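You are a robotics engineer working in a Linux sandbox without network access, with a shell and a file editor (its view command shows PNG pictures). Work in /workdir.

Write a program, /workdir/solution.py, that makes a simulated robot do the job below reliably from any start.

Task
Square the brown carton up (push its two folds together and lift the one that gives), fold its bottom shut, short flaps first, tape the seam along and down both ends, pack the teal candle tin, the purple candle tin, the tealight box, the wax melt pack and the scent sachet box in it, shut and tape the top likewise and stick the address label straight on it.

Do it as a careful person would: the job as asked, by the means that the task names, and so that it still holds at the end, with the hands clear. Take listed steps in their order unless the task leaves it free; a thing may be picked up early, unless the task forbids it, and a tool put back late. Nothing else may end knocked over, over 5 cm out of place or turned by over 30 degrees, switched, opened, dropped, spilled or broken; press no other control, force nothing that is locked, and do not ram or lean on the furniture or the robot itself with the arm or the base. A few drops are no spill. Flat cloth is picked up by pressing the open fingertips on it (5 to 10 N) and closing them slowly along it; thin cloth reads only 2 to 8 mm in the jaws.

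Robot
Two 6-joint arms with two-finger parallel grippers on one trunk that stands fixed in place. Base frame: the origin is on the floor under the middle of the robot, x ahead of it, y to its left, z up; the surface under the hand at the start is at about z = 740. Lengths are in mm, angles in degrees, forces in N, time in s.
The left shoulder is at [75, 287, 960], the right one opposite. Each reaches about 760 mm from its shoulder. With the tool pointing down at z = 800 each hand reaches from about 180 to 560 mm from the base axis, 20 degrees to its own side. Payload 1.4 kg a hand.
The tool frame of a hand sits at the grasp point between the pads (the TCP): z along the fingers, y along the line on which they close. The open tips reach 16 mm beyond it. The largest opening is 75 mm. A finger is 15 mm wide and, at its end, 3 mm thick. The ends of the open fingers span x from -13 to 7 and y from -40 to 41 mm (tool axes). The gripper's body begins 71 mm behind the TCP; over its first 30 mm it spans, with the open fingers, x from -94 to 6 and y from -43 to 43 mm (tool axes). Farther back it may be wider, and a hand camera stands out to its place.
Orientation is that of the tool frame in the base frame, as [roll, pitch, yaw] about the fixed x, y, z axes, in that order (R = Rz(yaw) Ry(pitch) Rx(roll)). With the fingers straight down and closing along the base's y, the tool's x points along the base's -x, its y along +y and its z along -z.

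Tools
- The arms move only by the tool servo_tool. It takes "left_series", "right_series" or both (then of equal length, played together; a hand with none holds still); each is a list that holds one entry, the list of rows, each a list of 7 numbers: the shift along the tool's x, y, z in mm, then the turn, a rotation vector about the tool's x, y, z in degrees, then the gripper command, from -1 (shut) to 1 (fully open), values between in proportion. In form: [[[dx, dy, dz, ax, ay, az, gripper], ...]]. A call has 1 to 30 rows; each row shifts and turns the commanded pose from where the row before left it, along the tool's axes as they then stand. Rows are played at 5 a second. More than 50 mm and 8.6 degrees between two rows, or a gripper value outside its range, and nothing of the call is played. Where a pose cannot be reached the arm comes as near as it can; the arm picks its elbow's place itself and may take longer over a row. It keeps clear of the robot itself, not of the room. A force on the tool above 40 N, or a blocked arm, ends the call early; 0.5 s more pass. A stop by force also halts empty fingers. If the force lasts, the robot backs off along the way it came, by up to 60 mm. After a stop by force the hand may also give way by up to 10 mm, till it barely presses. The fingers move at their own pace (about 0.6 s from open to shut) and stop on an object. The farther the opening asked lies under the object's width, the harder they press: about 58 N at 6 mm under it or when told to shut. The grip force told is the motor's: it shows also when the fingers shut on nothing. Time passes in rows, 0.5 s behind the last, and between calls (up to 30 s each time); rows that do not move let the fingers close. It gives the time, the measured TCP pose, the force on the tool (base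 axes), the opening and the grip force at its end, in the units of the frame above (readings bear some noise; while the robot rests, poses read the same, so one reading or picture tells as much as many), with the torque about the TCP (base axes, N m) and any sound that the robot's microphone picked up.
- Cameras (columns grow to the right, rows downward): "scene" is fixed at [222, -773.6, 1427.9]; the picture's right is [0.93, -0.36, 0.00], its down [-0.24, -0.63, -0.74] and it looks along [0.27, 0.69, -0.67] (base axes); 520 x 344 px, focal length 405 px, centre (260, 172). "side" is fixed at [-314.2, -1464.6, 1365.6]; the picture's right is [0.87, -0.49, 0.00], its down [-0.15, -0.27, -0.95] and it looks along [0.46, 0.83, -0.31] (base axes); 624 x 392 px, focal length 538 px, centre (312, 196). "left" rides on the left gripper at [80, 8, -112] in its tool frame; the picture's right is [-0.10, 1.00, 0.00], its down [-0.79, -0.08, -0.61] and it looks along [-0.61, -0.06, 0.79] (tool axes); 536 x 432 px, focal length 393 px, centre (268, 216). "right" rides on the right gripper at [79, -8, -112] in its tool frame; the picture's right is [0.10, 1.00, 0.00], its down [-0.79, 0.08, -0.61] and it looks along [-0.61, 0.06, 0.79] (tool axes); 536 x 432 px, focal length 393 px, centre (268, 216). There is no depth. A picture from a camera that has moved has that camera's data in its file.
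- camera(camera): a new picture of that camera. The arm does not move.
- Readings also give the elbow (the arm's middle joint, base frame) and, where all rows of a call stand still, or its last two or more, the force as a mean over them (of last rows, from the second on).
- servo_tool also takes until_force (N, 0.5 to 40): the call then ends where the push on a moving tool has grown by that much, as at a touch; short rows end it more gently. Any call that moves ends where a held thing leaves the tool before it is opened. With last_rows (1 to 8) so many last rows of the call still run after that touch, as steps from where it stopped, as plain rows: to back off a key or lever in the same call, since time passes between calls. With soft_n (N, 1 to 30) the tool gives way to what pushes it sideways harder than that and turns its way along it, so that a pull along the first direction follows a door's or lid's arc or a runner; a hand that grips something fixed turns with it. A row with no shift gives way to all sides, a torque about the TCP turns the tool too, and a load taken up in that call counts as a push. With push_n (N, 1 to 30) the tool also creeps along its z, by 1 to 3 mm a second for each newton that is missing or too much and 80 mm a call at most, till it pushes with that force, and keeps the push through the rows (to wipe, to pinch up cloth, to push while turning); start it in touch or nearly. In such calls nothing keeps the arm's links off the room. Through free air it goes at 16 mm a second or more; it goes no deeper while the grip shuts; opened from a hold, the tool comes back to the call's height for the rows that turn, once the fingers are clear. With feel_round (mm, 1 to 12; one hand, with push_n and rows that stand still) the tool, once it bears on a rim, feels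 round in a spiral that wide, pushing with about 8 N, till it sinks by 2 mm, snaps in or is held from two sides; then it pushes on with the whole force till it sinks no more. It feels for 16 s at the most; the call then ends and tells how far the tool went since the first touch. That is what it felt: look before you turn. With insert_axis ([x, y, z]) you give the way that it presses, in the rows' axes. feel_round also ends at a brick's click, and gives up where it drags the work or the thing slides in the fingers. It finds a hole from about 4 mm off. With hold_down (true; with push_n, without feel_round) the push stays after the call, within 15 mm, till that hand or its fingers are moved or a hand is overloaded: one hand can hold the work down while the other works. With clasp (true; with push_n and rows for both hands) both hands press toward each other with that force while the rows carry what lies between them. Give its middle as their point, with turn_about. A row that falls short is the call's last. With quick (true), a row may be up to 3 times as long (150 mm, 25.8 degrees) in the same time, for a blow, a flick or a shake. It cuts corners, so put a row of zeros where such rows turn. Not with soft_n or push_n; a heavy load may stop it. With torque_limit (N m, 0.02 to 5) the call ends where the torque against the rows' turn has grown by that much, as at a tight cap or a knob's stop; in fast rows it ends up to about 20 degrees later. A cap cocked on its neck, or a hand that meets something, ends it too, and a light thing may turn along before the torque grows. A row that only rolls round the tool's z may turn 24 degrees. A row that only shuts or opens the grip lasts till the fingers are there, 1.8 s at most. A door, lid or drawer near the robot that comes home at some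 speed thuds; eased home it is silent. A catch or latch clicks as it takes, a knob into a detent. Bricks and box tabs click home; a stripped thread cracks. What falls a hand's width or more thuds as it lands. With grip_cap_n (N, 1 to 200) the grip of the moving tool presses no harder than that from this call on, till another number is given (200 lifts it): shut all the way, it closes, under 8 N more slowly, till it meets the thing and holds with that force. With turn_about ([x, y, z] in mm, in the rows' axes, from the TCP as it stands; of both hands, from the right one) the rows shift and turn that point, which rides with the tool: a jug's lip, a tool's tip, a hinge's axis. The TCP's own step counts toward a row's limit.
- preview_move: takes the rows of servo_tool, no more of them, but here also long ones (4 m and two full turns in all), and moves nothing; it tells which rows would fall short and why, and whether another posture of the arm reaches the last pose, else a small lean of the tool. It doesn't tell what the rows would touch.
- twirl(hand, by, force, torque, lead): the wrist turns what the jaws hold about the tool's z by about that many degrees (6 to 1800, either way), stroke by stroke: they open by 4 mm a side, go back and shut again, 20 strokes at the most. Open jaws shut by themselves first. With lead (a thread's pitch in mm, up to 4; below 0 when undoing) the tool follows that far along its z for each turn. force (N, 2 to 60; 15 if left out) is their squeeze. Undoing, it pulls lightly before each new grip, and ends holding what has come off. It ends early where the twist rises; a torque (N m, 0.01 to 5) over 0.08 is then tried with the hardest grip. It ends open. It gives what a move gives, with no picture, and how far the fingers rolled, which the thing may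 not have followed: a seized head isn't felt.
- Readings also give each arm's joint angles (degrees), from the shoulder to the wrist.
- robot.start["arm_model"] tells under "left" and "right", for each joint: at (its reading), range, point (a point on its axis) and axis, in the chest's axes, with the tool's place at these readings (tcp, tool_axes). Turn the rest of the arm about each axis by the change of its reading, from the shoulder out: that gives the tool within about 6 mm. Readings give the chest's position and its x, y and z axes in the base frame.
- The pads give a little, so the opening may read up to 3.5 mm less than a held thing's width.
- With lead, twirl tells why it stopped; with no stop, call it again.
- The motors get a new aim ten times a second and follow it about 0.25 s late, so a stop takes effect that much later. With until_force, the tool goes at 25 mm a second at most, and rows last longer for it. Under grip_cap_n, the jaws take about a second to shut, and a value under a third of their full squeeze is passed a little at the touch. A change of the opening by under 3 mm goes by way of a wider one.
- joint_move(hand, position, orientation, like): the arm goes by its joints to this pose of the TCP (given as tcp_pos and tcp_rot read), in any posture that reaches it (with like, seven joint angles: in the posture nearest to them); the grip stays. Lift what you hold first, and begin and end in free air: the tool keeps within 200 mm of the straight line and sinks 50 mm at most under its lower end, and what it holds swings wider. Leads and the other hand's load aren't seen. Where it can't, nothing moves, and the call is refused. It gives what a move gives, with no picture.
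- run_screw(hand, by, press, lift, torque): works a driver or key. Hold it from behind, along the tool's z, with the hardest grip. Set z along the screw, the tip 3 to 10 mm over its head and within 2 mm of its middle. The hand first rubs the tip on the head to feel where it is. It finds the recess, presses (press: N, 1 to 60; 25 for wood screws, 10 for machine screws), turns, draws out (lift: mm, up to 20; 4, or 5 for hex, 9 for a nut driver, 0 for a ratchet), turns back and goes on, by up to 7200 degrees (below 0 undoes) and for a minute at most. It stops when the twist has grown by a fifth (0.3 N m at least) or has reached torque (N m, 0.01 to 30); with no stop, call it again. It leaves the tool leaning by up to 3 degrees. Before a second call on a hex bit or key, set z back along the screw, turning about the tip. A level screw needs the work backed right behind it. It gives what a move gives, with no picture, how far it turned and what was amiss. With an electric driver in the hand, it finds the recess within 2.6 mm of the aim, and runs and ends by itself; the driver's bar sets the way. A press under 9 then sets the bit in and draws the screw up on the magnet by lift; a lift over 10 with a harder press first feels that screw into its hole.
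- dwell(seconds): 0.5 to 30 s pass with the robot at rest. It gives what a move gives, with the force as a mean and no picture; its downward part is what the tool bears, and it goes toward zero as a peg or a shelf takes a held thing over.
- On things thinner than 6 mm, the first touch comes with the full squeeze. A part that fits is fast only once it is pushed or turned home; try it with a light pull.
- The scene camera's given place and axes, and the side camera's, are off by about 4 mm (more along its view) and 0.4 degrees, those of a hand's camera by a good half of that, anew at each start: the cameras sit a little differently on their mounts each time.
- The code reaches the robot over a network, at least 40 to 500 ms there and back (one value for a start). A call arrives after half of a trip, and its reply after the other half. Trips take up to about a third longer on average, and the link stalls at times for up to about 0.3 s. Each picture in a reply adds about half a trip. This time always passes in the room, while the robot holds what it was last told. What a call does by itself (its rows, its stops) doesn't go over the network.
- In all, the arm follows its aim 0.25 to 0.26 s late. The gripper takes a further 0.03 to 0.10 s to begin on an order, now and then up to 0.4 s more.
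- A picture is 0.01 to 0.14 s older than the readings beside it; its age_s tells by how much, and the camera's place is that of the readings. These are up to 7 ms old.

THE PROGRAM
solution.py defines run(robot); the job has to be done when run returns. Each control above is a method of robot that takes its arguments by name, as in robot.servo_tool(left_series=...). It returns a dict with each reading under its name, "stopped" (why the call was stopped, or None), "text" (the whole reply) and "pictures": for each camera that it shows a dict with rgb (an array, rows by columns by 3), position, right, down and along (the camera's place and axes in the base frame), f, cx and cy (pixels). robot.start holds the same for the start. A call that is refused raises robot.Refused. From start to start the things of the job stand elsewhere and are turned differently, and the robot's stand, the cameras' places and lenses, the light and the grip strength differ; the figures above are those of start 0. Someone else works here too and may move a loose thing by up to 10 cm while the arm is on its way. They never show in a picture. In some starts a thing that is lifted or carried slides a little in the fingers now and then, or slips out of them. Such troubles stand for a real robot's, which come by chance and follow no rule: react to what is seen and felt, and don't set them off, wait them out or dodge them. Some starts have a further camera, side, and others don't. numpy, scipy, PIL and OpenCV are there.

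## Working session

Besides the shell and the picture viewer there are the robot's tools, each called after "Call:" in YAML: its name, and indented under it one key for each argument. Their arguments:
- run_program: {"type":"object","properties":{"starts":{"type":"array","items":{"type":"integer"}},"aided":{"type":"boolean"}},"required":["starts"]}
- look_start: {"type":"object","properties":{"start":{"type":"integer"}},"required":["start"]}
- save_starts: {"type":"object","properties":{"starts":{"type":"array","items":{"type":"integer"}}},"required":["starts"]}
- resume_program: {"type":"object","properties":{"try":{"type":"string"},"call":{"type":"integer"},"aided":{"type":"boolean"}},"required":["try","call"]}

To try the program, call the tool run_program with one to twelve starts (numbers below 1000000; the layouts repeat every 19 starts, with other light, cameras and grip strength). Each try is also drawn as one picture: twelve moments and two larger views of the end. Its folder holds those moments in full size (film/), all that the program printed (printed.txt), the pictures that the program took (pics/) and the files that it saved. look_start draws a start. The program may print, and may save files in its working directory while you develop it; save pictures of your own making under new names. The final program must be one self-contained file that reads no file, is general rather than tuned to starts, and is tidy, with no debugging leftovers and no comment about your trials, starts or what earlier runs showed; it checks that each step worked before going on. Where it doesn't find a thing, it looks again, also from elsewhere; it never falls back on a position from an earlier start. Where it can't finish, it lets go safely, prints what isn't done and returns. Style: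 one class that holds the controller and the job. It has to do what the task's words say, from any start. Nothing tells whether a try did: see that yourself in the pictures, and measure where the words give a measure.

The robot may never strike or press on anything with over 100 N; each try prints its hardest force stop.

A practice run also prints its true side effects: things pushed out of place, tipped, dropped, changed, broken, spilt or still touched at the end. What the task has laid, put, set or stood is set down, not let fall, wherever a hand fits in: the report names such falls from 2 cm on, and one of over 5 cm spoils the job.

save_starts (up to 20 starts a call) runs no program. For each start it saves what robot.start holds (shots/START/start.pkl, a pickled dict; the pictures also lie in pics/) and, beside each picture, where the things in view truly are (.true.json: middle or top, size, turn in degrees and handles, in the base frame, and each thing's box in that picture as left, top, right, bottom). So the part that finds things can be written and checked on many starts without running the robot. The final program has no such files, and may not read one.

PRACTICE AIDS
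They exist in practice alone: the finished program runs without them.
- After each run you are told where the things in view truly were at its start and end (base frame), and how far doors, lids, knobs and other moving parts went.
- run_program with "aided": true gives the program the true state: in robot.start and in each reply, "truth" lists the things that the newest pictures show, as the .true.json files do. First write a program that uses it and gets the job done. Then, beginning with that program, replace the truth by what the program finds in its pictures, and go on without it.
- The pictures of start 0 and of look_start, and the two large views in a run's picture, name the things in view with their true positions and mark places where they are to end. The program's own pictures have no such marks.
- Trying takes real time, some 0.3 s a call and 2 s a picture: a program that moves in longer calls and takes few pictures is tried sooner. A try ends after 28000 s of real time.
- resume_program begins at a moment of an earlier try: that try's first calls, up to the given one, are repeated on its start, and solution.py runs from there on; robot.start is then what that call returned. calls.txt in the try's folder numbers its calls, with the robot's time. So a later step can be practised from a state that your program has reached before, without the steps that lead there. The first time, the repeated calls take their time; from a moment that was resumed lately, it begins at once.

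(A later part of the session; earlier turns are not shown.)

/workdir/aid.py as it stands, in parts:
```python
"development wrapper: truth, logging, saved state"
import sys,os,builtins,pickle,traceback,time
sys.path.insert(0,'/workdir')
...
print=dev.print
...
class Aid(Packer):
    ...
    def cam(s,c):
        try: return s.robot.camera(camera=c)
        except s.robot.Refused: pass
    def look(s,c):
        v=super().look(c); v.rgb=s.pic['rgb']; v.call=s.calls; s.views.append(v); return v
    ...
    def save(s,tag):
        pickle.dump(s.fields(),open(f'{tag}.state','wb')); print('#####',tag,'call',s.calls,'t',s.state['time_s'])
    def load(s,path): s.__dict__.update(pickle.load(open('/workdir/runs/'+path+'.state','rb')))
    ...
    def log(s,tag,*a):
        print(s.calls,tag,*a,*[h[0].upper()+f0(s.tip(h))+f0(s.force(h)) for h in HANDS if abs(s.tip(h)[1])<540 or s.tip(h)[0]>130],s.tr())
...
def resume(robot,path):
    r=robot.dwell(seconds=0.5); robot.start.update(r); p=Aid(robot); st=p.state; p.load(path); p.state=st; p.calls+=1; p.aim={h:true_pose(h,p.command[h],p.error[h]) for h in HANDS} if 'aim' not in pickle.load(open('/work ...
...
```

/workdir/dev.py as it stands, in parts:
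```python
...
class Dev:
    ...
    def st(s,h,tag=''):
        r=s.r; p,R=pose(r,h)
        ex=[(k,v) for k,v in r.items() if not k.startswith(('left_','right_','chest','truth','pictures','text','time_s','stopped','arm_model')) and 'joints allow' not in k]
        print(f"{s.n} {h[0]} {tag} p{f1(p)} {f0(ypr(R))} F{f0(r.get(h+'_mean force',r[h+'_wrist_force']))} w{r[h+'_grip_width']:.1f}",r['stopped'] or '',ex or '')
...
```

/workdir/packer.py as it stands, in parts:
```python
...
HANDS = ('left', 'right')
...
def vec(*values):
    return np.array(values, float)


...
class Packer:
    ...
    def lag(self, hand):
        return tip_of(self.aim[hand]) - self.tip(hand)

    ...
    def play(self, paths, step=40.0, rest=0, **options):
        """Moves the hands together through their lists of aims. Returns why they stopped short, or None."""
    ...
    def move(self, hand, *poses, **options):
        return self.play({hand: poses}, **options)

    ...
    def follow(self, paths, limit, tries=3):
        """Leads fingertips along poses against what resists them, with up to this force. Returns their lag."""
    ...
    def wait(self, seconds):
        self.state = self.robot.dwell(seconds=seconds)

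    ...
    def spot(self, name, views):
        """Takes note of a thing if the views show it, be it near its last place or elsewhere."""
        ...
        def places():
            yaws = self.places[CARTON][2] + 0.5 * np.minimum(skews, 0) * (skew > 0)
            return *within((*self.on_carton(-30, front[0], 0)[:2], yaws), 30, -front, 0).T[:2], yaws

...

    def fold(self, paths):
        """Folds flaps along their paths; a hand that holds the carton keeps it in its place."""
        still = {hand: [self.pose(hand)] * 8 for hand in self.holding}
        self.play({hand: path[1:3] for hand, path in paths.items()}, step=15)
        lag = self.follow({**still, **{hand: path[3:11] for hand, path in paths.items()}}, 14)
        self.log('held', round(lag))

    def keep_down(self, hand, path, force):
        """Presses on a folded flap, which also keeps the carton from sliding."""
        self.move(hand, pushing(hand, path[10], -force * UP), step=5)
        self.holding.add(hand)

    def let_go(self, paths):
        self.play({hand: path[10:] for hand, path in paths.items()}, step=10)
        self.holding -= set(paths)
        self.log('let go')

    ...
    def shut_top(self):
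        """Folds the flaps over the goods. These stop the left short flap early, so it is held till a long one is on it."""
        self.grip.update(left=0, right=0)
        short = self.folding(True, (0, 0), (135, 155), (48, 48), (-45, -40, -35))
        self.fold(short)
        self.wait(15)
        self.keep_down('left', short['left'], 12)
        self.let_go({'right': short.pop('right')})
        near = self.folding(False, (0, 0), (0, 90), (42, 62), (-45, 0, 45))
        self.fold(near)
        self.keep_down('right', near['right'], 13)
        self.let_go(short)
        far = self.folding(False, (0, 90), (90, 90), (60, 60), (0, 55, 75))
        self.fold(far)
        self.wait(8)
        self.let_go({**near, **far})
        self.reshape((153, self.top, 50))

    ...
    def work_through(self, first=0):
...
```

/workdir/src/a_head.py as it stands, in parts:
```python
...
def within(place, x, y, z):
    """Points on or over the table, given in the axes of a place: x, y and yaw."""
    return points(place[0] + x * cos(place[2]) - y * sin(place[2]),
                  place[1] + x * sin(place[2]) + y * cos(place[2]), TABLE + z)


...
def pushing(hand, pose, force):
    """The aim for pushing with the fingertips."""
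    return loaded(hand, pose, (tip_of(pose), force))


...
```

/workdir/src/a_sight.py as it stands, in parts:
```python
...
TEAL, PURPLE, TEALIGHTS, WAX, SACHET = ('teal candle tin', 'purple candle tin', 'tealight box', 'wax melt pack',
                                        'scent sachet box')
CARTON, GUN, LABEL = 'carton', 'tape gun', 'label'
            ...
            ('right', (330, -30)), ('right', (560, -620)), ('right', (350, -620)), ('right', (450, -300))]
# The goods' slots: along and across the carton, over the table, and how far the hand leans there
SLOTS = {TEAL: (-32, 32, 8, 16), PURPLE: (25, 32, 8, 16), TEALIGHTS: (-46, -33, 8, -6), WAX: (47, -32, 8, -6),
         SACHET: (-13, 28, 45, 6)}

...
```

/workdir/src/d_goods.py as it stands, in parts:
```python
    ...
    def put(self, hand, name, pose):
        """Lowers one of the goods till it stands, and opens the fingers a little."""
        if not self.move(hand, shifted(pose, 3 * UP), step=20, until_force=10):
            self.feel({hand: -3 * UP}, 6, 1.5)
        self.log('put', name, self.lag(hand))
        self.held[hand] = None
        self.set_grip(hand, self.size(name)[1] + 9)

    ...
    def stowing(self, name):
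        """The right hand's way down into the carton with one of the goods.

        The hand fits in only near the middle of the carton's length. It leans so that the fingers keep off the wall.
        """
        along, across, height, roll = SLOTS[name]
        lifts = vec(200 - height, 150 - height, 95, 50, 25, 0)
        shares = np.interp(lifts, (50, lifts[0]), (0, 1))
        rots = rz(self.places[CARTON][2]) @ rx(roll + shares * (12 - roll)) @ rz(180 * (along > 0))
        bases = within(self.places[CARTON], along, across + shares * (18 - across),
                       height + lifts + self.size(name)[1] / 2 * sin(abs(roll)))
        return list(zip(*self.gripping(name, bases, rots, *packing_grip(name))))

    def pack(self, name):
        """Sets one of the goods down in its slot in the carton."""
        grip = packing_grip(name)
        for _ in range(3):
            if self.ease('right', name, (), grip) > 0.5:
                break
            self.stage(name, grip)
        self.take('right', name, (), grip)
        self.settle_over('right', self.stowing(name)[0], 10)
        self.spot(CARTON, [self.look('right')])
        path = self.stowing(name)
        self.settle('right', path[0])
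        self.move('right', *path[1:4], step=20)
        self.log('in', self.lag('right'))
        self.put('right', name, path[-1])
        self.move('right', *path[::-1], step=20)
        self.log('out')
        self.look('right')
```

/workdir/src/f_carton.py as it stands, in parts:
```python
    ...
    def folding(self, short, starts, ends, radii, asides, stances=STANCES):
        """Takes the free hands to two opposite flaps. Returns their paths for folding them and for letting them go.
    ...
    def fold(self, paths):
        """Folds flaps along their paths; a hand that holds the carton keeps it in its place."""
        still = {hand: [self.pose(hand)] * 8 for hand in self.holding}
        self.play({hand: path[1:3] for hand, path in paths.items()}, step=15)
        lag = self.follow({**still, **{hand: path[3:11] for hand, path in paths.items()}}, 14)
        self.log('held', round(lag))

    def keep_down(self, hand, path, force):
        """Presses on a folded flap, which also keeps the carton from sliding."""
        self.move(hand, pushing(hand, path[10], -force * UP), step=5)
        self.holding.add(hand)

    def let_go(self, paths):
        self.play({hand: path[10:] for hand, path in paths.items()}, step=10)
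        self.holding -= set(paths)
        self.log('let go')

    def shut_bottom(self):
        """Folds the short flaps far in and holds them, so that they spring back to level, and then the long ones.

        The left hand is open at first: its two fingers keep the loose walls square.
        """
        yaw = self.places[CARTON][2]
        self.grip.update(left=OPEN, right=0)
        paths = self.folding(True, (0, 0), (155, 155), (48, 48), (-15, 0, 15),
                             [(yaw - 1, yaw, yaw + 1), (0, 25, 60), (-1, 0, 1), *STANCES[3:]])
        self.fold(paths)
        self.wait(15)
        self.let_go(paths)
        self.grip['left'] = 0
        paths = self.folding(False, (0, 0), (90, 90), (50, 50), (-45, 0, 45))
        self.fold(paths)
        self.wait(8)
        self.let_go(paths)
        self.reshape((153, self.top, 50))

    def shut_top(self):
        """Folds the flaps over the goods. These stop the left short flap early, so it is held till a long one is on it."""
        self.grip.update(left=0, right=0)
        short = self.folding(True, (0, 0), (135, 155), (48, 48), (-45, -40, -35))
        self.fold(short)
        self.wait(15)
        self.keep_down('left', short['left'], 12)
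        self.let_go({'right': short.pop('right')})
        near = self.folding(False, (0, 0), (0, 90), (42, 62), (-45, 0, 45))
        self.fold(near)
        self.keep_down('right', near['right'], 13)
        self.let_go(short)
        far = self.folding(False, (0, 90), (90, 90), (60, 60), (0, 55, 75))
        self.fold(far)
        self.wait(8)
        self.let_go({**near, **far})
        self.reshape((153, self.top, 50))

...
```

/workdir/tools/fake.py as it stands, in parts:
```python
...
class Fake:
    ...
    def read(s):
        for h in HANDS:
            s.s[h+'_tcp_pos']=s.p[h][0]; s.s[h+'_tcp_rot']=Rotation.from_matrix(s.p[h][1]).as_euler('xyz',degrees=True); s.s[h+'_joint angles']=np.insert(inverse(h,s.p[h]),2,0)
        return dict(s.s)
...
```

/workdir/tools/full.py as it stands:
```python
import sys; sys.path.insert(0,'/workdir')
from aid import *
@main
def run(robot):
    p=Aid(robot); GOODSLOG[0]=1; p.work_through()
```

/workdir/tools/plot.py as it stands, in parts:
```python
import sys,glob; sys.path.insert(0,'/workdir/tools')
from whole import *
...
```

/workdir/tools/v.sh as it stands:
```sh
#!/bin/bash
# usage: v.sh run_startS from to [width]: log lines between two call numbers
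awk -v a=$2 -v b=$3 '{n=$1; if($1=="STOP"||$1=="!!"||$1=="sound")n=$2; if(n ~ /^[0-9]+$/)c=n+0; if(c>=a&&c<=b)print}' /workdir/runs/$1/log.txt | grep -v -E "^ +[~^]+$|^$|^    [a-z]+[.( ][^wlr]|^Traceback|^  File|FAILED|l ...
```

```bash
cd /workdir; python3 - <<'X'
import re
def sub(f,a,b):
    s=open(f).read(); assert s.count(a)==1,(f,a,s.count(a)); open(f,'w').write(s.replace(a,b))
sub('src/a_sight.py','''# The goods' slots: along and across the carton, over the table, and how far the hand leans there
SLOTS = {TEAL: (-32, 32, 8, 16), PURPLE: (25, 32, 8, 16), TEALIGHTS: (-46, -33, 8, -6), WAX: (47, -32, 8, -6),
         SACHET: (-13, 28, 45, 6)}''','''# The goods' slots: along and across the carton, over the table, how far the hand leans there, and how far it slides
# them along at last. The tins go so far to the left that the right short flap can swing down past them.
SLOTS = {TEAL: (-32, 32, 8, 16, 0), PURPLE: (27, 32, 8, 16, -19), TEALIGHTS: (-46, -33, 8, -6, 0),
         WAX: (47, -30, 8, -8, 0), SACHET: (-13, 28, 45, 6, 0)}''')
sub('src/d_goods.py','''        along, across, height, roll = SLOTS[name]
        lifts = vec(200 - height, 150 - height, 95, 50, 25, 0)''','''        along, across, height, roll, slide = SLOTS[name]
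        lifts = vec(200 - height, 150 - height, 95, 50, 20, 0)''')
sub('src/d_goods.py','''within(self.places[CARTON], along, across + shares''','''within(self.places[CARTON], along + slide * (lifts == 0), across + shares''')
sub('src/d_goods.py','''        self.spot(CARTON, [self.look('right')])
        path''','''        self.spot(CARTON, [self.look('scene'), self.look('right')])
        path''')
sub('src/d_goods.py','''        self.put('right', name, path[-1])''','''        self.move('right', path[4], step=20)
        self.log('low', self.lag('right'))
        self.put('right', name, path[-1])''')
sub('src/f_carton.py','''(0, 0), (155, 155), (48, 48), (-15, 0, 15),''','''(0, 0), (152, 165), (48, 48), (-15, 0, 15),''')
sub('src/f_carton.py','''        paths = self.folding(False, (0, 0), (90, 90), (50, 50), (-45, 0, 45))
        self.fold(paths)
        self.wait(8)
        self.let_go(paths)
''','''        far = self.folding(False, (0, 0), (90, 0), (55, 18), (0, 20, 45))
        self.fold(far)
        self.keep_down('left', far['left'], 13)
        self.let_go({'right': far.pop('right')})
        near = self.folding(False, (90, 0), (90, 90), (55, 60), (-20, 0, 30))
        self.fold(near)
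        self.wait(8)
        self.let_go({**near, **far})
''')
sub('src/f_carton.py','''(0, 90), (42, 62), (-45, 0, 45))''','''(0, 90), (42, 62), (-15, 25, 45))''')
sub('src/f_carton.py','''(60, 60), (0, 55, 75))''','''(60, 60), (0, 45, 75))''')
X
tools/build.sh; cat > solution.py <<'X'
from aid import *
@main
def run(robot):
    import glob
    t=robot.start['time_s']
    for path,first in (('077_start0/upright',6),('077_start4/upright',6),('077_start14/upend',3)):
        if abs(pickle.load(open('/workdir/runs/'+path+'.state','rb'))['state']['time_s']-t)<3: break
    p=resume(robot,path); GOODSLOG[0]=1
    if first==3: p.shut_bottom(); p.save('shut'); p.cam('scene')
    else: p.work_through(first)
X
sed -i 's/^import sys,os/import sys,os/' aid.py; head -3 tools/full.py; cat tools/build.sh
```

```text
import sys; sys.path.insert(0,'/workdir')
from aid import *
@main
#!/bin/bash
cd /workdir; cat src/[a-y]_*.py > packer.py
```

Call:
resume_program:
  try: "077_start14"
  call: 260
  aided: true

```text
start 14: the program crashed; ended at 483 s after 0 calls; force stops 0; side effects: none; picture: runs/078_start14/film.png
truly, at the start (base frame, mm): brown carton middle [405.0, -320.0, 742.0], turned -59.0 degrees; candle tin middle [467.0, -19.0, 759.0], turned 65.0 degrees; brown carton inside top [367.0, -343.0, 818.0], turned -59.0 degrees; candle tin middle [298.0, -95.0, 759.0], turned 75.0 degrees; tealight box middle [369.0, 125.0, 758.0], turned 148.0 degrees; wax melt pack middle [336.0, 30.0, 752.0], turned 4.0 degrees; scent sachet box middle [562.0, -214.0, 751.0], turned -70.0 degrees; address label middle [566.0, -66.0, 815.0], turned -80.0 degrees; brown carton left bottom flap middle [317.0, -338.0, 748.0], turned to 0.0 degrees (shut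 90.0, open 0.0); brown carton left wall middle [389.0, -294.0, 748.0], turned to 2.0 degrees (shut 90.0, open 0.0); brown carton front bottom flap middle [329.0, -365.0, 742.0], turned to 0.0 degrees (shut 90.0, open 0.0); brown carton left top flap middle [462.0, -250.0, 748.0], turned to 0.0 degrees (shut 90.0, open 0.0); brown carton front top flap middle [481.0, -274.0, 742.0], turned to 0.0 degrees (shut 90.0, open 0.0); brown carton back bottom flap middle [406.0, -494.0, 751.0], turned to 0.0 degrees (shut 90.0, open 0.0); brown carton back wall middle [482.0, -448.0, 751.0], turned to 178.0 degrees (shut 90.0, open 0.0); brown carton right bottom flap middle [425.0, -518.0, 744.0], turned to -0.0 degrees (shut 90.0, open 0.0)
truly, at the end (base frame, mm): brown carton middle [328.0, -241.0, 866.0], turned -60.0 degrees; candle tin middle [416.0, 189.0, 759.0], turned 107.0 degrees; brown carton inside top [394.0, -203.0, 911.0], turned -60.0 degrees; candle tin middle [281.0, -26.0, 759.0], turned 66.0 degrees; tealight box middle [369.0, 125.0, 758.0], turned 148.0 degrees; wax melt pack middle [499.0, 119.0, 752.0], turned -23.0 degrees; scent sachet box middle [309.0, 24.0, 751.0], turned 68.0 degrees; address label middle [566.0, -66.0, 815.0], turned -80.0 degrees; brown carton front bottom flap middle [328.0, -241.0, 955.0], turned to 0.2 degrees (shut 90.0, open 0.0); brown carton right bottom flap middle [450.0, -300.0, 951.0], turned to -0.0 degrees (shut 90.0, open 0.0); brown carton front top flap middle [329.0, -241.0, 778.0], turned to 1.4 degrees (shut 90.0, open 0.0)
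truly, parts that move: brown carton left bottom flap turns from 90 (shut) to 0 (open) degrees: 0 at the start, 0 to 2.1 on the way, 1.2 at the end; brown carton left wall turns from 90 (shut) to 0 (open) degrees: 2 at the start, 2 to 135 on the way, 86.1 at the end; brown carton front bottom flap turns from 90 (shut) to 0 (open) degrees: 0 at the start, 0 to 0.3 on the way, 0.2 at the end; brown carton left top flap turns from 90 (shut) to 0 (open) degrees: 0 at the start, 0 to 0.1 on the way, 0.1 at the end; brown carton front top flap turns from 90 (shut) to 0 (open) degrees: 0 at the start, 0 to 1.4 on the way, 1.4 at the end; brown carton back bottom flap turns from 90 (shut) to 0 (open) degrees: 0 at the start, -13.1 to 0 on the way, -1.5 at the end; brown carton back wall turns from 90 (shut) to 0 (open) degrees: 178 at the start, 45 to 178 on the way, 93.9 at the end; brown carton right bottom flap turns from 90 (shut) to 0 (open) degrees: -0 at the start, -0 to -0 on the way, -0 at the end
Traceback (most recent call last):
  File "solution.py", line 1, in <module>
    from aid import *
ModuleNotFoundError: No module named 'aid'
```

```bash
cd /workdir; cat >> aid.py <<'X'
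STEPS='survey square upend shut tape upright teal purple tealight wax scent shut2 tape2 label gun'.split()
def auto(robot):
    "resumes from the newest saved state that has this time and pose; returns the packer and the next step"
    import glob
    for f in sorted(glob.glob('/workdir/runs/*/*.state'),reverse=True)[:400]:
        try: st=pickle.load(open(f,'rb'))['state']
        except Exception: continue
        if abs(st['time_s']-robot.start['time_s'])<8 and all(np.linalg.norm(np.subtract(st[h+'_tcp_pos'],robot.start[h+'_tcp_pos']))<6 for h in HANDS):
            path=f[len('/workdir/runs/'):-6]; print('from',path); tag=path.split('/')[1]
            return resume(robot,path),STEPS.index(tag)+1 if tag in STEPS else tag
    raise Exception('no state')
X
cat > tools/r.sh <<'X'
#!/bin/bash
# usage: r.sh 'python body using p, first'
cd /workdir; tools/build.sh
{ echo "import sys; sys.path.insert(0,'/workdir')
from aid import *
@main
def run(robot):
    p,first=auto(robot); GOODSLOG[0]=1"; echo "$1" | sed 's/^/    /'; } > solution.py
X
chmod +x tools/r.sh; tools/r.sh "if first==3: p.shut_bottom(); p.save('shut'); p.cam('scene')
else: p.work_through(first)"
```

```text
(no output)
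```

Call:
resume_program:
  try: "077_start14"
  call: 260
  aided: true

```text
start 14: the program ran to its end; ended at 602 s after 60 calls; force stops 0; side effects: none; picture: runs/079_start14/film.png
truly, at the start (base frame, mm): brown carton middle [405.0, -320.0, 742.0], turned -59.0 degrees; candle tin middle [467.0, -19.0, 759.0], turned 65.0 degrees; brown carton inside top [367.0, -343.0, 818.0], turned -59.0 degrees; candle tin middle [298.0, -95.0, 759.0], turned 75.0 degrees; tealight box middle [369.0, 125.0, 758.0], turned 148.0 degrees; wax melt pack middle [336.0, 30.0, 752.0], turned 4.0 degrees; scent sachet box middle [562.0, -214.0, 751.0], turned -70.0 degrees; address label middle [566.0, -66.0, 815.0], turned -80.0 degrees; brown carton left bottom flap middle [317.0, -338.0, 748.0], turned to 0.0 degrees (shut 90.0, open 0.0); brown carton left wall middle [389.0, -294.0, 748.0], turned to 2.0 degrees (shut 90.0, open 0.0); brown carton front bottom flap middle [329.0, -365.0, 742.0], turned to 0.0 degrees (shut 90.0, open 0.0); brown carton left top flap middle [462.0, -250.0, 748.0], turned to 0.0 degrees (shut 90.0, open 0.0); brown carton front top flap middle [481.0, -274.0, 742.0], turned to 0.0 degrees (shut 90.0, open 0.0); brown carton back bottom flap middle [406.0, -494.0, 751.0], turned to 0.0 degrees (shut 90.0, open 0.0); brown carton back wall middle [482.0, -448.0, 751.0], turned to 178.0 degrees (shut 90.0, open 0.0); brown carton right bottom flap middle [425.0, -518.0, 744.0], turned to -0.0 degrees (shut 90.0, open 0.0)
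truly, at the end (base frame, mm): brown carton middle [400.0, -204.0, 866.0], turned -39.0 degrees; candle tin middle [416.0, 189.0, 759.0], turned 107.0 degrees; brown carton inside top [448.0, -144.0, 911.0], turned -39.0 degrees; candle tin middle [281.0, -26.0, 759.0], turned 66.0 degrees; tealight box middle [369.0, 125.0, 758.0], turned 148.0 degrees; wax melt pack middle [499.0, 119.0, 752.0], turned -23.0 degrees; address label middle [566.0, -66.0, 815.0], turned -80.0 degrees; brown carton back bottom flap middle [483.0, -112.0, 940.0], turned to 52.6 degrees (shut 90.0, open 0.0); brown carton front bottom flap middle [403.0, -202.0, 955.0], turned to 4.9 degrees (shut 90.0, open 0.0); brown carton left bottom flap middle [396.0, -104.0, 908.0], turned to 97.7 degrees (shut 90.0, open 0.0); brown carton right bottom flap middle [506.0, -188.0, 910.0], turned to 94.0 degrees (shut 90.0, open 0.0); brown carton back wall middle [501.0, -88.0, 866.0], turned to 92.6 degrees (shut 90.0, open 0.0); brown carton left wall middle [368.0, -79.0, 866.0], turned to 87.4 degrees (shut 90.0, open 0.0); brown carton right wall middle [534.0, -213.0, 866.0], turned to 87.4 degrees (shut 90.0, open 0.0); brown carton front top flap middle [400.0, -205.0, 778.0], turned to -1.4 degrees (shut 90.0, open 0.0); brown carton back top flap middle [499.0, -92.0, 778.0], turned to 6.0 degrees (shut 90.0, open 0.0)
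truly, parts that move: brown carton left bottom flap turns from 90 (shut) to 0 (open) degrees: 0 at the start, 0 to 160.7 on the way, 97.7 at the end; brown carton left wall turns from 90 (shut) to 0 (open) degrees: 2 at the start, 2 to 90.7 on the way, 87.4 at the end; brown carton front bottom flap turns from 90 (shut) to 0 (open) degrees: 0 at the start, 0 to 14.7 on the way, 4.9 at the end; brown carton left top flap turns from 90 (shut) to 0 (open) degrees: 0 at the start, 0 to 0.1 on the way, 0.1 at the end; brown carton front top flap turns from 90 (shut) to 0 (open) degrees: 0 at the start, -1.5 to 1.4 on the way, -1.4 at the end; brown carton back bottom flap turns from 90 (shut) to 0 (open) degrees: 0 at the start, -1.5 to 90.5 on the way, 52.6 at the end; brown carton back wall turns from 90 (shut) to 0 (open) degrees: 178 at the start, 89.3 to 178 on the way, 92.6 at the end; brown carton right bottom flap turns from 90 (shut) to 0 (open) degrees: -0 at the start, -0 to 154.8 on the way, 94 at the end
```

Call:
resume_program:
  try: "077_start0"
  call: 375
  aided: true

```text
start 0: the program ran to its end; ended at 1180 s after 233 calls; force stops 0; side effects: none; picture: runs/080_start0/film.png
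truly, at the start (base frame, mm): brown carton middle [471.0, -198.0, 742.0], turned -90.0 degrees; candle tin middle [322.0, 179.0, 759.0], turned 124.0 degrees; brown carton inside top [427.0, -198.0, 818.0], turned -90.0 degrees; candle tin middle [620.0, -54.0, 759.0], turned -35.0 degrees; tealight box middle [451.0, 22.0, 758.0], turned 11.0 degrees; wax melt pack middle [431.0, 267.0, 752.0], turned -58.0 degrees; scent sachet box middle [311.0, -8.0, 751.0], turned -95.0 degrees; address label middle [563.0, 68.0, 815.0], turned -92.0 degrees; brown carton left bottom flap middle [386.0, -168.0, 748.0], turned to 0.0 degrees (shut 90.0, open 0.0); brown carton front bottom flap middle [382.0, -198.0, 742.0], turned to 0.0 degrees (shut 90.0, open 0.0); brown carton left wall middle [471.0, -168.0, 748.0], turned to 2.0 degrees (shut 90.0, open 0.0); brown carton back bottom flap middle [383.0, -348.0, 751.0], turned to 0.0 degrees (shut 90.0, open 0.0); brown carton right bottom flap middle [387.0, -378.0, 744.0], turned to -0.0 degrees (shut 90.0, open 0.0); brown carton back wall middle [472.0, -348.0, 751.0], turned to 178.0 degrees (shut 90.0, open 0.0); brown carton left top flap middle [556.0, -167.0, 748.0], turned to 0.0 degrees (shut 90.0, open 0.0); brown carton right wall middle [472.0, -378.0, 744.0], turned to 2.0 degrees (shut 90.0, open 0.0)
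truly, at the end (base frame, mm): brown carton middle [369.0, 11.0, 792.0], turned 0.0 degrees; candle tin middle [337.0, -30.0, 766.0], turned -57.0 degrees; brown carton inside top [369.0, -66.0, 748.0], turned 0.0 degrees; candle tin middle [390.0, -19.0, 765.0], turned -2.0 degrees; tealight box middle [323.0, -97.0, 765.0], turned -179.0 degrees; wax melt pack middle [426.0, -78.0, 759.0], turned -6.0 degrees; scent sachet box middle [354.0, -40.0, 796.0], turned 178.0 degrees; address label middle [563.0, 68.0, 815.0], turned -92.0 degrees; red tape gun middle [403.0, -620.0, 769.0], turned 31.0 degrees
truly, parts that move: brown carton left bottom flap turns from 90 (shut) to 0 (open) degrees: 0 at the start, 0 to 165.3 on the way, 89.7 at the end; brown carton front bottom flap turns from 90 (shut) to 0 (open) degrees: 0 at the start, -2.9 to 90.3 on the way, 90 at the end; brown carton left wall turns from 90 (shut) to 0 (open) degrees: 2 at the start, 2 to 135 on the way, 88.1 at the end; brown carton back bottom flap turns from 90 (shut) to 0 (open) degrees: 0 at the start, -14.3 to 90.3 on the way, 90 at the end; brown carton right bottom flap turns from 90 (shut) to 0 (open) degrees: -0 at the start, -0 to 141.1 on the way, 89.7 at the end; brown carton back wall turns from 90 (shut) to 0 (open) degrees: 178 at the start, 45 to 178 on the way, 91.9 at the end; brown carton left top flap turns from 90 (shut) to 0 (open) degrees: 0 at the start, 0 to 114.1 on the way, 65.9 at the end; brown carton right wall turns from 90 (shut) to 0 (open) degrees: 2 at the start, 2 to 135 on the way, 88.1 at the end
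EXC
```

```bash
cd /workdir; tools/v.sh 079_start14 0 999 200; POS='s/x/x/' tools/v.sh 080_start0 0 999 230 | sed -E 's/ (fbf|kbf|kw|lbf|rbf|lw|rw)=[0-9]+//g' | grep -v -E "took|why|plan (carr|stage)|spot (teal|purp|wax|scent)"
```

```text
from 077_start14/upend
261 plan folding 0.41 [ 7. -60. 32. -0. 25. 33. 4. 26. 22.] 4.6s
265 spot carton (385 -202 -58) moved (-1 7 2) 0.75 0.47 err (-12 6 2)
283 held 2 C(332 -246 866)y-58t90 fbf=8 kw=91 lbf=159 lw=89 rbf=153 rw=89
285 let go C(332 -246 866)y-58t90 kw=92 lbf=98 lw=88 rbf=94 rw=88
285 plan folding 0.94 [ 27. -0. 23. -48. -58. 7. 28. 44. 23.] 0.3s
288 spot carton (388 -205 -57) moved (3 -4 1) 0.75 1.00 err (-10 1 1)
302 held 5 C(333 -246 868)y-58t91 kbf=90 kw=92 lbf=98 lw=88 rbf=94 rw=88
304 let go C(334 -246 866)y-58t90 kbf=90 kw=92 lbf=98 lw=88 rbf=94 rw=88
304 plan folding 1.00 [ 0. -20. 10. -15. 0. 10. 15. 10. 10.] 0.4s
317 held 4 C(401 -204 866)y-39t90 fbf=12 kbf=53 kw=93 lbf=98 lw=87 rbf=94 rw=87
319 let go C(400 -204 866)y-39t90 fbf=5 kbf=53 kw=93 lbf=98 lw=87 rbf=94 rw=87
##### shut call 319 t 601.5
from 077_start0/upright
390 spot carton (394 -148 -57) moved (-2 8 -1) 0.82 1.20 err (-1 8 -0)
393 in [ 0.4 1. -1.2] R(404 -113 820)(-0 1 -0) C(458 -112 792)y-57t90 c(-33 28 87)y-54t16
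394 low [ 0.7 1.1 -0.7] R(403 -113 789)(-2 -1 -0) C(458 -112 792)y-57t90 c(-33 28 57)y-54t16
398 put teal candle tin [-2.4 -0.3 -2.8] R(406 -111 765)(0 1 2) C(459 -112 792)y-57t89 c(-31 32 33)y-54t16
400 out R(392 -116 961)(1 -0 -1) C(459 -111 792)y-56t90 c(-28 32 26)y-55t9
##### teal call 401 t 777.3
414 spot carton (404 -159 -55) moved (10 -11 1) 0.59 1.27 err (8 -3 1)
416 in [ 2.1 2.1 -0.6] R(440 -165 819)(-0 1 1) C(459 -111 792)y-56t90 c(-28 32 26)y-55t9 c(37 30 89)y-8t16
417 low [ 1.1 1.6 -0. ] R(441 -165 789)(-1 0 2) C(459 -111 792)y-56t90 c(-28 32 26)y-55t9 c(37 32 58)y-8t16
422 put purple candle tin [-1.7 0.1 -1.8] R(433 -148 761)(-3 0 6) C(459 -110 792)y-56t90 c(-32 33 26)y-55t0 c(21 35 31)y-8t16
424 out R(434 -170 960)(0 0 -2) C(461 -109 792)y-57t90 c(-33 32 26)y-56t0 c(21 36 25)y-7t6
##### purple call 425 t 819.5
 STOP 434 stopped in row 9 (left hand): the held thing left the tool; the commanded pose is now the measured one
454 put tealight box [-1.4 0.8 -3.9] L(307 89 753)(-3 2 7) C(461 -109 792)y-57t90 c(-33 32 26)y-56t0 c(21 36 25)y-7t6
478 spot carton (396 -145 -57) moved (-8 14 -1) 0.82 1.20 err (-1 7 1)
481 in [-0.1 -0. -2.2] R(356 -142 814)(-2 -1 -0) C(461 -109 792)y-57t90 c(-33 32 26)y-56t0 c(21 36 25)y-7t6 t(-47 -28 83)y-1t5
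482 low [-1.4 -0.5 -3.6] R(357 -141 786)(-1 -1 0) C(461 -108 792)y-57t90 c(-34 33 26)y-56t0 c(21 36 25)y-7t6 t(-46 -26 54)y-1t5
486 put tealight box [ 0.6 -0.5 -3.3] R(355 -141 759)(-1 0 4) C(467 -108 792)y-60t90 c(-33 34 26)y-55t0 c(21 36 25)y-6t6 t(-46 -35 28)y3t5
488 out R(395 -117 951)(-1 0 -1) C(466 -113 792)y-58t90 c(-33 36 26)y-55t0 c(20 40 25)y-7t6 t(-46 -32 25)y2t0
##### tealight call 489 t 949.2
501 put wax melt pack [-2.4 2.2 -3.7] L(306 83 749)(-1 2 10) C(466 -113 792)y-58t90 c(-33 36 26)y-55t0 c(20 40 25)y-7t6 t(-46 -32 25)y2t0
518 spot carton (409 -159 -58) moved (13 -14 -1) 0.56 1.20 err (8 -4 0)
520 in [ 0.3 0. -0.2] R(398 -195 809)(-3 -1 -1) C(466 -113 792)y-58t90 c(-33 36 26)y-55t0 c(20 40 25)y-7t6 t(-46 -32 25)y2t0 w(59 -22 77)y-1t7
521 low [-10.7 -6.3 -5.2] R(409 -189 784)(-2 -2 4) C(466 -112 792)y-58t89 c(-34 36 27)y-55t1 c(20 42 25)y-7t6 t(-47 -32 27)y2t1 w(59 -7 52)y-1t4
 STOP 522 stopped in row 1 (right hand): force
522 put wax melt pack [0. 0. 0.] R(416 -185 781)(-3 -2 4) C(468 -111 792)y-58t88 c(-34 36 27)y-55t2 c(19 49 26)y-5t6 t(-47 -32 29)y3t2 w(59 -0 49)y-2t2
524 out R(436 -173 944)(-2 -1 -1) C(470 -110 792)y-55t90 c(-34 36 26)y-54t0 c(21 48 25)y-2t6 t(-46 -33 25)y2t0 w(56 -9 19)y-4t0
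##### wax call 525 t 1023.5
539 spot carton (408 -149 -55) moved (-1 9 3) 0.88 1.13 err (-1 6 0)
542 in [ 2.7 -0.7 0.8] R(413 -113 844)(-2 -1 0) C(470 -110 792)y-55t90 c(-34 36 26)y-54t0 c(21 48 25)y-2t6 s(-15 26 109)y0t4 t(-46 -33 25)y2t0 w(56 -9 19)y-4t0
543 low [ 3.6 -1. 0.3] R(412 -112 815)(0 0 1) C(470 -110 792)y-55t90 c(-34 36 26)y-54t0 c(21 48 25)y-2t6 s(-15 25 79)y0t4 t(-46 -33 25)y2t0 w(56 -9 19)y-4t0
547 put scent sachet box [ 3.4 -0.2 -2.4] R(412 -113 791)(-3 -0 5) C(470 -110 792)y-55t90 c(-34 36 26)y-54t0 c(21 48 25)y-2t6 s(-15 25 56)y0t3 t(-46 -33 25)y2t0 w(56 -9 19)y-4t0
549 out R(413 -118 947)(-1 0 -2) C(471 -109 792)y-55t90 c(-35 35 26)y-54t0 c(20 47 25)y-1t6 s(-16 26 56)y0t0 t(-47 -33 25)y3t0 w(56 -10 19)y-4t0
##### scent call 550 t 1062.9
550 plan folding 0.33 [-36. -47. 43. 4. -47. 21. 27. 14. 31.] 4.3s
553 spot carton (408 -157 -55) moved (0 -8 -0) 0.96 0.92 err (-1 -2 0)
572 held 16 L(405 -87 821)(2 -2 11) R(483 -203 797)(-2 1 4) C(474 -111 792)y-55t90 c(-35 35 26)y-54t1 c(19 49 25)y-1t6 ltf=114 rtf=152 s(-16 26 56)y0t0 t(-47 -33 25)y3t0 w(55 -8 19)y-3t0
575 let go L(409 -94 818)(1 -3 8) R(478 -197 885)(-2 -0 -1) C(474 -111 792)y-55t90 c(-35 35 26)y-54t1 c(19 49 25)y-1t6 ltf=114 rtf=93 s(-16 26 56)y0t0 t(-47 -33 25)y3t0 w(55 -8 19)y-3t0
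575 plan folding 1.00 [ 34. -19. 15. 7. 2. 17. 46. 24. 8.] 0.4s
591 held 11 L(410 -91 818)(9 3 -0) R(375 -134 858)(-12 -11 25) C(491 -28 792)y-43t90 c(-34 37 26)y-54t2 c(21 48 25)y-2t6 ktf=9 ltf=102 rtf=92 s(-14 27 55)y0t2 t(-46 -32 25)y2t0 w(56 -8 19)y-4t0
593 let go L(394 -72 889)(4 -3 0) R(376 -154 832)(-2 -1 4) C(484 -15 792)y-38t90 ktf=5 ltf=66 rtf=92 s(-15 27 56)y0t2 t(-46 -32 25)y3t0 w(56 -8 19)y-3t0
593 plan folding 1.00 [ 48. 6. 12. -36. 13. 14. 11. 10. 15.] 0.2s
603 held 1 L(393 -109 848)(0 -0 2) R(373 -158 828)(-1 -0 0) C(372 -3 792)y-5t90 c(21 47 25)y-2t6 ltf=66 rtf=92 s(-15 26 56)y-2t1 t(-46 -31 25)y1t0 w(57 -11 19)y-6t0
605 let go L(430 -84 908)(-2 2 -0) R(340 -163 910)(3 0 -1) C(369 11 792)y0t90 ltf=66 rtf=92 s(-15 26 56)y-2t1 t(-46 -31 25)y1t0 w(57 -12 19)y-6t0
##### shut2 call 605 t 1168.0
608 spot carton (369 -68 2) moved (-39 90 57) 0.63 1.00 err ?
608 plan shove -4.81 [ 37. -30. -20. 30. -30. 35.] 0.6s
 ('shut2', self.shut_top), ('tape2', lambda: self.seal(self.final))]
 lambda: self.obstacles('table', CARTON), touched, 0))
packer.Failed: there is no room for the hands at the carton
```

```bash
cd /workdir; tools/r.sh "VERB[0]=1; p.shut_bottom(); p.save('shut'); p.cam('scene')"
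```

```text
(no output)
```

Call:
resume_program:
  try: "077_start14"
  call: 260
  aided: true

```text
start 14: the program ran to its end; ended at 606 s after 57 calls; force stops 0; side effects: none; picture: runs/081_start14/film.png
truly, at the start (base frame, mm): brown carton middle [405.0, -320.0, 742.0], turned -59.0 degrees; candle tin middle [467.0, -19.0, 759.0], turned 65.0 degrees; brown carton inside top [367.0, -343.0, 818.0], turned -59.0 degrees; candle tin middle [298.0, -95.0, 759.0], turned 75.0 degrees; tealight box middle [369.0, 125.0, 758.0], turned 148.0 degrees; wax melt pack middle [336.0, 30.0, 752.0], turned 4.0 degrees; scent sachet box middle [562.0, -214.0, 751.0], turned -70.0 degrees; address label middle [566.0, -66.0, 815.0], turned -80.0 degrees; brown carton left bottom flap middle [317.0, -338.0, 748.0], turned to 0.0 degrees (shut 90.0, open 0.0); brown carton left wall middle [389.0, -294.0, 748.0], turned to 2.0 degrees (shut 90.0, open 0.0); brown carton front bottom flap middle [329.0, -365.0, 742.0], turned to 0.0 degrees (shut 90.0, open 0.0); brown carton left top flap middle [462.0, -250.0, 748.0], turned to 0.0 degrees (shut 90.0, open 0.0); brown carton front top flap middle [481.0, -274.0, 742.0], turned to 0.0 degrees (shut 90.0, open 0.0); brown carton back bottom flap middle [406.0, -494.0, 751.0], turned to 0.0 degrees (shut 90.0, open 0.0); brown carton back wall middle [482.0, -448.0, 751.0], turned to 178.0 degrees (shut 90.0, open 0.0); brown carton right bottom flap middle [425.0, -518.0, 744.0], turned to -0.0 degrees (shut 90.0, open 0.0)
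truly, at the end (base frame, mm): brown carton middle [407.0, -207.0, 866.0], turned -46.0 degrees; candle tin middle [416.0, 189.0, 759.0], turned 107.0 degrees; candle tin middle [281.0, -26.0, 759.0], turned 66.0 degrees; tealight box middle [369.0, 125.0, 758.0], turned 148.0 degrees; wax melt pack middle [499.0, 119.0, 752.0], turned -23.0 degrees; scent sachet box middle [309.0, 24.0, 751.0], turned 68.0 degrees; address label middle [566.0, -66.0, 815.0], turned -80.0 degrees; brown carton front bottom flap middle [410.0, -204.0, 955.0], turned to 6.2 degrees (shut 90.0, open 0.0); brown carton back bottom flap middle [499.0, -125.0, 940.0], turned to 53.5 degrees (shut 90.0, open 0.0); brown carton left bottom flap middle [414.0, -107.0, 908.0], turned to 97.6 degrees (shut 90.0, open 0.0); brown carton right bottom flap middle [513.0, -203.0, 911.0], turned to 93.9 degrees (shut 90.0, open 0.0); brown carton left wall middle [389.0, -79.0, 866.0], turned to 87.4 degrees (shut 90.0, open 0.0); brown carton back wall middle [521.0, -104.0, 866.0], turned to 92.6 degrees (shut 90.0, open 0.0); brown carton right wall middle [539.0, -232.0, 866.0], turned to 87.4 degrees (shut 90.0, open 0.0); brown carton left top flap middle [389.0, -79.0, 781.0], turned to 0.1 degrees (shut 90.0, open 0.0); brown carton front top flap middle [406.0, -207.0, 778.0], turned to -1.3 degrees (shut 90.0, open 0.0)
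truly, parts that move: brown carton left bottom flap turns from 90 (shut) to 0 (open) degrees: 0 at the start, 0 to 160.5 on the way, 97.6 at the end; brown carton left wall turns from 90 (shut) to 0 (open) degrees: 2 at the start, 2 to 90.8 on the way, 87.4 at the end; brown carton front bottom flap turns from 90 (shut) to 0 (open) degrees: 0 at the start, 0 to 17.9 on the way, 6.2 at the end; brown carton left top flap turns from 90 (shut) to 0 (open) degrees: 0 at the start, 0 to 0.1 on the way, 0.1 at the end; brown carton front top flap turns from 90 (shut) to 0 (open) degrees: 0 at the start, -3.4 to 2.3 on the way, -1.3 at the end; brown carton back bottom flap turns from 90 (shut) to 0 (open) degrees: 0 at the start, -1.5 to 90.7 on the way, 53.5 at the end; brown carton back wall turns from 90 (shut) to 0 (open) degrees: 178 at the start, 89.2 to 178 on the way, 92.6 at the end; brown carton right bottom flap turns from 90 (shut) to 0 (open) degrees: -0 at the start, -0 to 154.5 on the way, 93.9 at the end
```

```bash
cd /workdir; d=$(ls -d runs/*_start14 | tail -1); awk '$1>=288' $d/log.txt | sed -E 's/ (kw|lbf|rbf|lw|rw)=[0-9]+//g; s/ +/ /g' | cut -c1-190
```

```text
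from 077_start14/upend
 288 L(442 -147 973)lag(-7.3 -0.7 0.4)(5 -1 -0) R(306 -228 934)lag(3.7 -0.9 2.5)(-2 -1 -2) C(333 -245 866)y-59t89 kbf=5
 289 L(439 -149 973)lag(-10.6 -0.3 -0.8)(4 2 -1) R(305 -229 934)lag(6.2 -0.2 3.6)(-1 -2 1) C(332 -245 866)y-59t89 kbf=7
 290 L(433 -153 972)lag(-16.5 -0.5 -4.1)(8 1 -0) R(306 -228 934)lag(8.0 -0.1 4.8)(-5 -2 2) C(331 -245 866)y-59t90 fbf=4 kbf=13
 291 L(430 -154 971)lag(-20.3 -0.2 -5.2)(6 2 2) R(306 -228 934)lag(9.6 -0.1 5.9)(-4 -3 4) C(331 -245 866)y-59t90 fbf=4 kbf=15
 292 L(419 -159 966)lag(-21.2 1.1 -7.6)(9 0 2) R(307 -228 934)lag(10.6 0.2 7.2)(-6 -2 0) C(331 -246 866)y-59t90 fbf=5 kbf=29
 293 L(409 -163 961)lag(-19.9 1.2 -11.7)(8 -0 3) R(306 -228 934)lag(12.0 0.4 8.5)(-3 -3 1) C(331 -246 866)y-59t90 fbf=5 kbf=40
 294 L(401 -168 951)lag(-17.2 2.6 -13.3)(7 1 3) R(307 -228 934)lag(13.1 0.9 9.9)(-5 -0 -0) C(331 -246 866)y-59t90 fbf=5 kbf=54
 295 L(398 -172 942)lag(-15.4 4.2 -14.9)(5 -0 4) R(308 -228 935)lag(12.9 1.3 10.4)(-4 -0 -2) C(332 -246 867)y-59t90 fbf=5 kbf=66
 296 L(394 -173 932)lag(-13.1 5.8 -16.1)(4 2 4) R(308 -228 935)lag(12.3 1.8 10.7)(-4 -2 -1) C(332 -246 867)y-59t90 fbf=5 kbf=78
 297 L(394 -174 923)lag(-11.4 6.6 -18.4)(3 0 4) R(310 -228 937)lag(10.0 2.1 9.5)(-2 -2 -2) C(334 -246 869)y-59t91 fbf=4 kbf=88
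297 held 3 L(394 -174 923)(3 0 4) R(310 -228 937)(-2 -2 -2) C(334 -246 869)y-59t91 fbf=4 kbf=88
 298 L(394 -170 915)lag(-17.2 24.8 -44.0)(0 2 10) C(337 -245 866)y-59t90 fbf=3 kbf=91 ktf=5
 299 R(290 -242 936)lag(-4.1 -0.1 -0.8)(2 -0 1) C(337 -245 866)y-59t90 kbf=91 ktf=5
299 let go L(394 -170 915)(-2 1 11) R(290 -242 936)(2 -0 1) C(337 -245 866)y-59t90 kbf=91 ktf=5
299 plan folding 1.00 [ 0. -20. 10. -15. 0. 10. 15. 10. 10.] 0.4s
 301 R(296 -264 1017)lag(-2.2 0.0 0.5)(2 -1 1) C(337 -246 866)y-59t90 kbf=91 ktf=5
 302 R(318 -247 977)lag(2.4 -0.7 0.1)(-2 -1 -1) C(337 -246 866)y-59t90 kbf=91 ktf=5
 303 L(393 -169 916)lag(-16.8 25.2 -39.7)(3 -2 6) R(326 -242 978)lag(7.0 -0.2 -0.9)(-4 -0 -0) C(337 -246 866)y-59t90 fbf=7 kbf=91
 304 L(395 -168 919)lag(-12.3 13.7 -26.4)(2 0 4) R(336 -236 975)lag(11.3 0.4 -1.5)(-4 -2 3) C(340 -244 866)y-59t90 fbf=13 kbf=91
 305 L(396 -168 918)lag(-14.9 12.6 -28.0)(1 0 4) R(345 -230 969)lag(15.4 1.6 -1.4)(-5 -2 4) C(345 -241 866)y-59t91 fbf=18 kbf=91
 306 L(387 -165 905)lag(-8.7 8.4 -17.1)(0 1 2) R(362 -224 962)lag(11.2 1.1 -0.6)(-3 -1 -1) C(377 -223 866)y-54t90 fbf=8 kbf=81
 307 L(386 -164 905)lag(-1.1 2.8 -7.2)(-2 1 2) R(366 -223 963)lag(2.7 0.1 -1.1)(-1 0 0) C(381 -221 867)y-53t90 fbf=7 kbf=79
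 308 L(391 -169 912)lag(1.2 2.3 -5.6)(-2 1 1) R(361 -224 962)lag(-0.2 -0.9 -1.3)(2 0 1) C(382 -221 866)y-53t90 fbf=6 kbf=72
 309 L(394 -170 914)lag(0.7 3.0 -5.0)(-2 3 2) R(362 -221 954)lag(2.4 -0.2 -2.0)(-3 -1 0) C(383 -220 866)y-53t90 fbf=8 kbf=70
 310 L(395 -170 914)lag(-0.3 2.8 -4.2)(1 -1 1) R(368 -217 944)lag(4.3 0.1 -2.3)(-5 -0 2) C(395 -213 866)y-50t90 fbf=8 kbf=62
 311 L(396 -168 913)lag(-2.4 0.8 -2.5)(1 2 0) R(372 -215 934)lag(5.6 0.5 -4.0)(-3 -2 5) C(405 -208 866)y-46t90 fbf=8 kbf=62
 312 L(397 -167 914)lag(-6.0 -2.0 -1.1)(0 5 -0) R(372 -214 928)lag(8.8 0.7 -11.2)(-6 -8 22) C(406 -207 866)y-46t90 fbf=8 kbf=61
 313 L(397 -167 914)lag(-9.3 -4.8 0.3)(1 4 -2) R(372 -213 927)lag(7.8 0.5 -11.9)(-8 -9 24) C(406 -207 866)y-46t90 fbf=8 kbf=61
 314 L(397 -167 914)lag(-12.5 -7.1 1.6)(5 3 -0) R(372 -214 926)lag(6.0 0.5 -11.2)(-6 -7 24) C(406 -207 866)y-46t90 fbf=8 ftf=-3 kbf=61
314 held 6 L(397 -167 914)(5 3 -0) R(372 -214 926)(-6 -7 24) C(406 -207 866)y-46t90 fbf=8 ftf=-3 kbf=61
 316 R(338 -237 983)lag(-0.4 0.2 -1.0)(2 -0 1) L(431 -152 980)lag(-0.2 1.0 -1.7)(-3 2 -1) C(407 -207 866)y-46t90 fbf=6 kbf=54
316 let go L(431 -152 980)(-3 2 -1) R(338 -237 983)(2 -0 1) C(407 -207 866)y-46t90 fbf=6 kbf=54
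```

```bash
cd /workdir; cat > tools/ed.py <<'X'
def sub(f,a,b,n=1):
    f='/workdir/src/'+f+'.py'; s=open(f).read(); assert s.count(a)==n,(f,a,s.count(a)); open(f,'w').write(s.replace(a,b))
def cut(f,a,b,new):
    "replaces from a up to (not including) b; b None: to the end"
    f='/workdir/src/'+f+'.py'; s=open(f).read(); assert s.count(a)==1,(f,a,s.count(a)); i=s.index(a); j=len(s) if b is None else s.index(b,i+1); open(f,'w').write(s[:i]+new+s[j:])
X
python3 - <<'X'
import sys; sys.path.insert(0,'/workdir/tools')
from ed import *
cut('f_carton','    def fold(self','    def let_go','''    def fold(self, paths):
        """Folds flaps along their paths."""
        self.play({hand: path[1:3] for hand, path in paths.items()}, step=15)
        lag = self.follow({hand: path[3:11] for hand, path in paths.items()}, 14)
        self.log('held', round(lag))

    def keep_down(self, hand, path):
        """Presses on a folded flap, which also keeps the carton from sliding."""
        self.move(hand, pushing(hand, path[10], -19 * UP), step=5)
        self.holding.add(hand)

''')
sub('f_carton',"far['left'], 13)","far['left'])")
sub('f_carton',"short['left'], 12)","short['left'])")
sub('f_carton',"near['right'], 13)","near['right'])")
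sub('f_carton',"(90, 0), (55, 18)","(90, 0), (52, 18)")
sub('f_carton',"(55, 60), (-20, 0, 30)","(52, 62), (-10, 15, 40)")
X
tools/r.sh "VERB[0]=1
if first==3: p.shut_bottom(); p.save('shut')
else: p.shut_top(); p.save('shut2')
p.cam('scene')"
```

```text
(no output)
```

Call:
resume_program:
  try: "077_start14"
  call: 260
  aided: true

```text
start 14: the program ran to its end; ended at 607 s after 60 calls; force stops 0; side effects: none; picture: runs/082_start14/film.png
truly, at the start (base frame, mm): brown carton middle [405.0, -320.0, 742.0], turned -59.0 degrees; candle tin middle [467.0, -19.0, 759.0], turned 65.0 degrees; brown carton inside top [367.0, -343.0, 818.0], turned -59.0 degrees; candle tin middle [298.0, -95.0, 759.0], turned 75.0 degrees; tealight box middle [369.0, 125.0, 758.0], turned 148.0 degrees; wax melt pack middle [336.0, 30.0, 752.0], turned 4.0 degrees; scent sachet box middle [562.0, -214.0, 751.0], turned -70.0 degrees; address label middle [566.0, -66.0, 815.0], turned -80.0 degrees; brown carton left bottom flap middle [317.0, -338.0, 748.0], turned to 0.0 degrees (shut 90.0, open 0.0); brown carton left wall middle [389.0, -294.0, 748.0], turned to 2.0 degrees (shut 90.0, open 0.0); brown carton front bottom flap middle [329.0, -365.0, 742.0], turned to 0.0 degrees (shut 90.0, open 0.0); brown carton left top flap middle [462.0, -250.0, 748.0], turned to 0.0 degrees (shut 90.0, open 0.0); brown carton front top flap middle [481.0, -274.0, 742.0], turned to 0.0 degrees (shut 90.0, open 0.0); brown carton back bottom flap middle [406.0, -494.0, 751.0], turned to 0.0 degrees (shut 90.0, open 0.0); brown carton back wall middle [482.0, -448.0, 751.0], turned to 178.0 degrees (shut 90.0, open 0.0); brown carton right bottom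 flap middle [425.0, -518.0, 744.0], turned to -0.0 degrees (shut 90.0, open 0.0)
truly, at the end (base frame, mm): brown carton middle [334.0, -243.0, 866.0], turned -59.0 degrees; candle tin middle [416.0, 189.0, 759.0], turned 107.0 degrees; brown carton inside top [399.0, -202.0, 911.0], turned -59.0 degrees; candle tin middle [281.0, -26.0, 759.0], turned 66.0 degrees; tealight box middle [369.0, 125.0, 758.0], turned 148.0 degrees; wax melt pack middle [499.0, 119.0, 752.0], turned -23.0 degrees; address label middle [566.0, -66.0, 815.0], turned -80.0 degrees; brown carton front bottom flap middle [358.0, -228.0, 943.0], turned to 47.0 degrees (shut 90.0, open 0.0); brown carton back bottom flap middle [442.0, -184.0, 939.0], turned to 53.4 degrees (shut 90.0, open 0.0); brown carton left bottom flap middle [364.0, -147.0, 908.0], turned to 98.1 degrees (shut 90.0, open 0.0); brown carton back wall middle [468.0, -168.0, 866.0], turned to 92.6 degrees (shut 90.0, open 0.0); brown carton right bottom flap middle [438.0, -263.0, 911.0], turned to 93.5 degrees (shut 90.0, open 0.0); brown carton left wall middle [345.0, -114.0, 866.0], turned to 87.4 degrees (shut 90.0, open 0.0); brown carton right wall middle [457.0, -296.0, 866.0], turned to 87.4 degrees (shut 90.0, open 0.0); brown carton back top flap middle [463.0, -171.0, 777.0], turned to 8.6 degrees (shut 90.0, open 0.0); brown carton front top flap middle [334.0, -242.0, 778.0], turned to 1.5 degrees (shut 90.0, open 0.0)
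truly, parts that move: brown carton left bottom flap turns from 90 (shut) to 0 (open) degrees: 0 at the start, 0 to 161.3 on the way, 98.1 at the end; brown carton left wall turns from 90 (shut) to 0 (open) degrees: 2 at the start, 2 to 91.4 on the way, 87.4 at the end; brown carton front bottom flap turns from 90 (shut) to 0 (open) degrees: 0 at the start, 0 to 80.5 on the way, 47 at the end; brown carton left top flap turns from 90 (shut) to 0 (open) degrees: 0 at the start, 0 to 0.1 on the way, 0.1 at the end; brown carton front top flap turns from 90 (shut) to 0 (open) degrees: 0 at the start, -0.2 to 1.8 on the way, 1.5 at the end; brown carton back bottom flap turns from 90 (shut) to 0 (open) degrees: 0 at the start, -1.5 to 90.4 on the way, 53.4 at the end; brown carton back wall turns from 90 (shut) to 0 (open) degrees: 178 at the start, 88.6 to 178 on the way, 92.6 at the end; brown carton right bottom flap turns from 90 (shut) to 0 (open) degrees: -0 at the start, -0 to 153.7 on the way, 93.5 at the end
```

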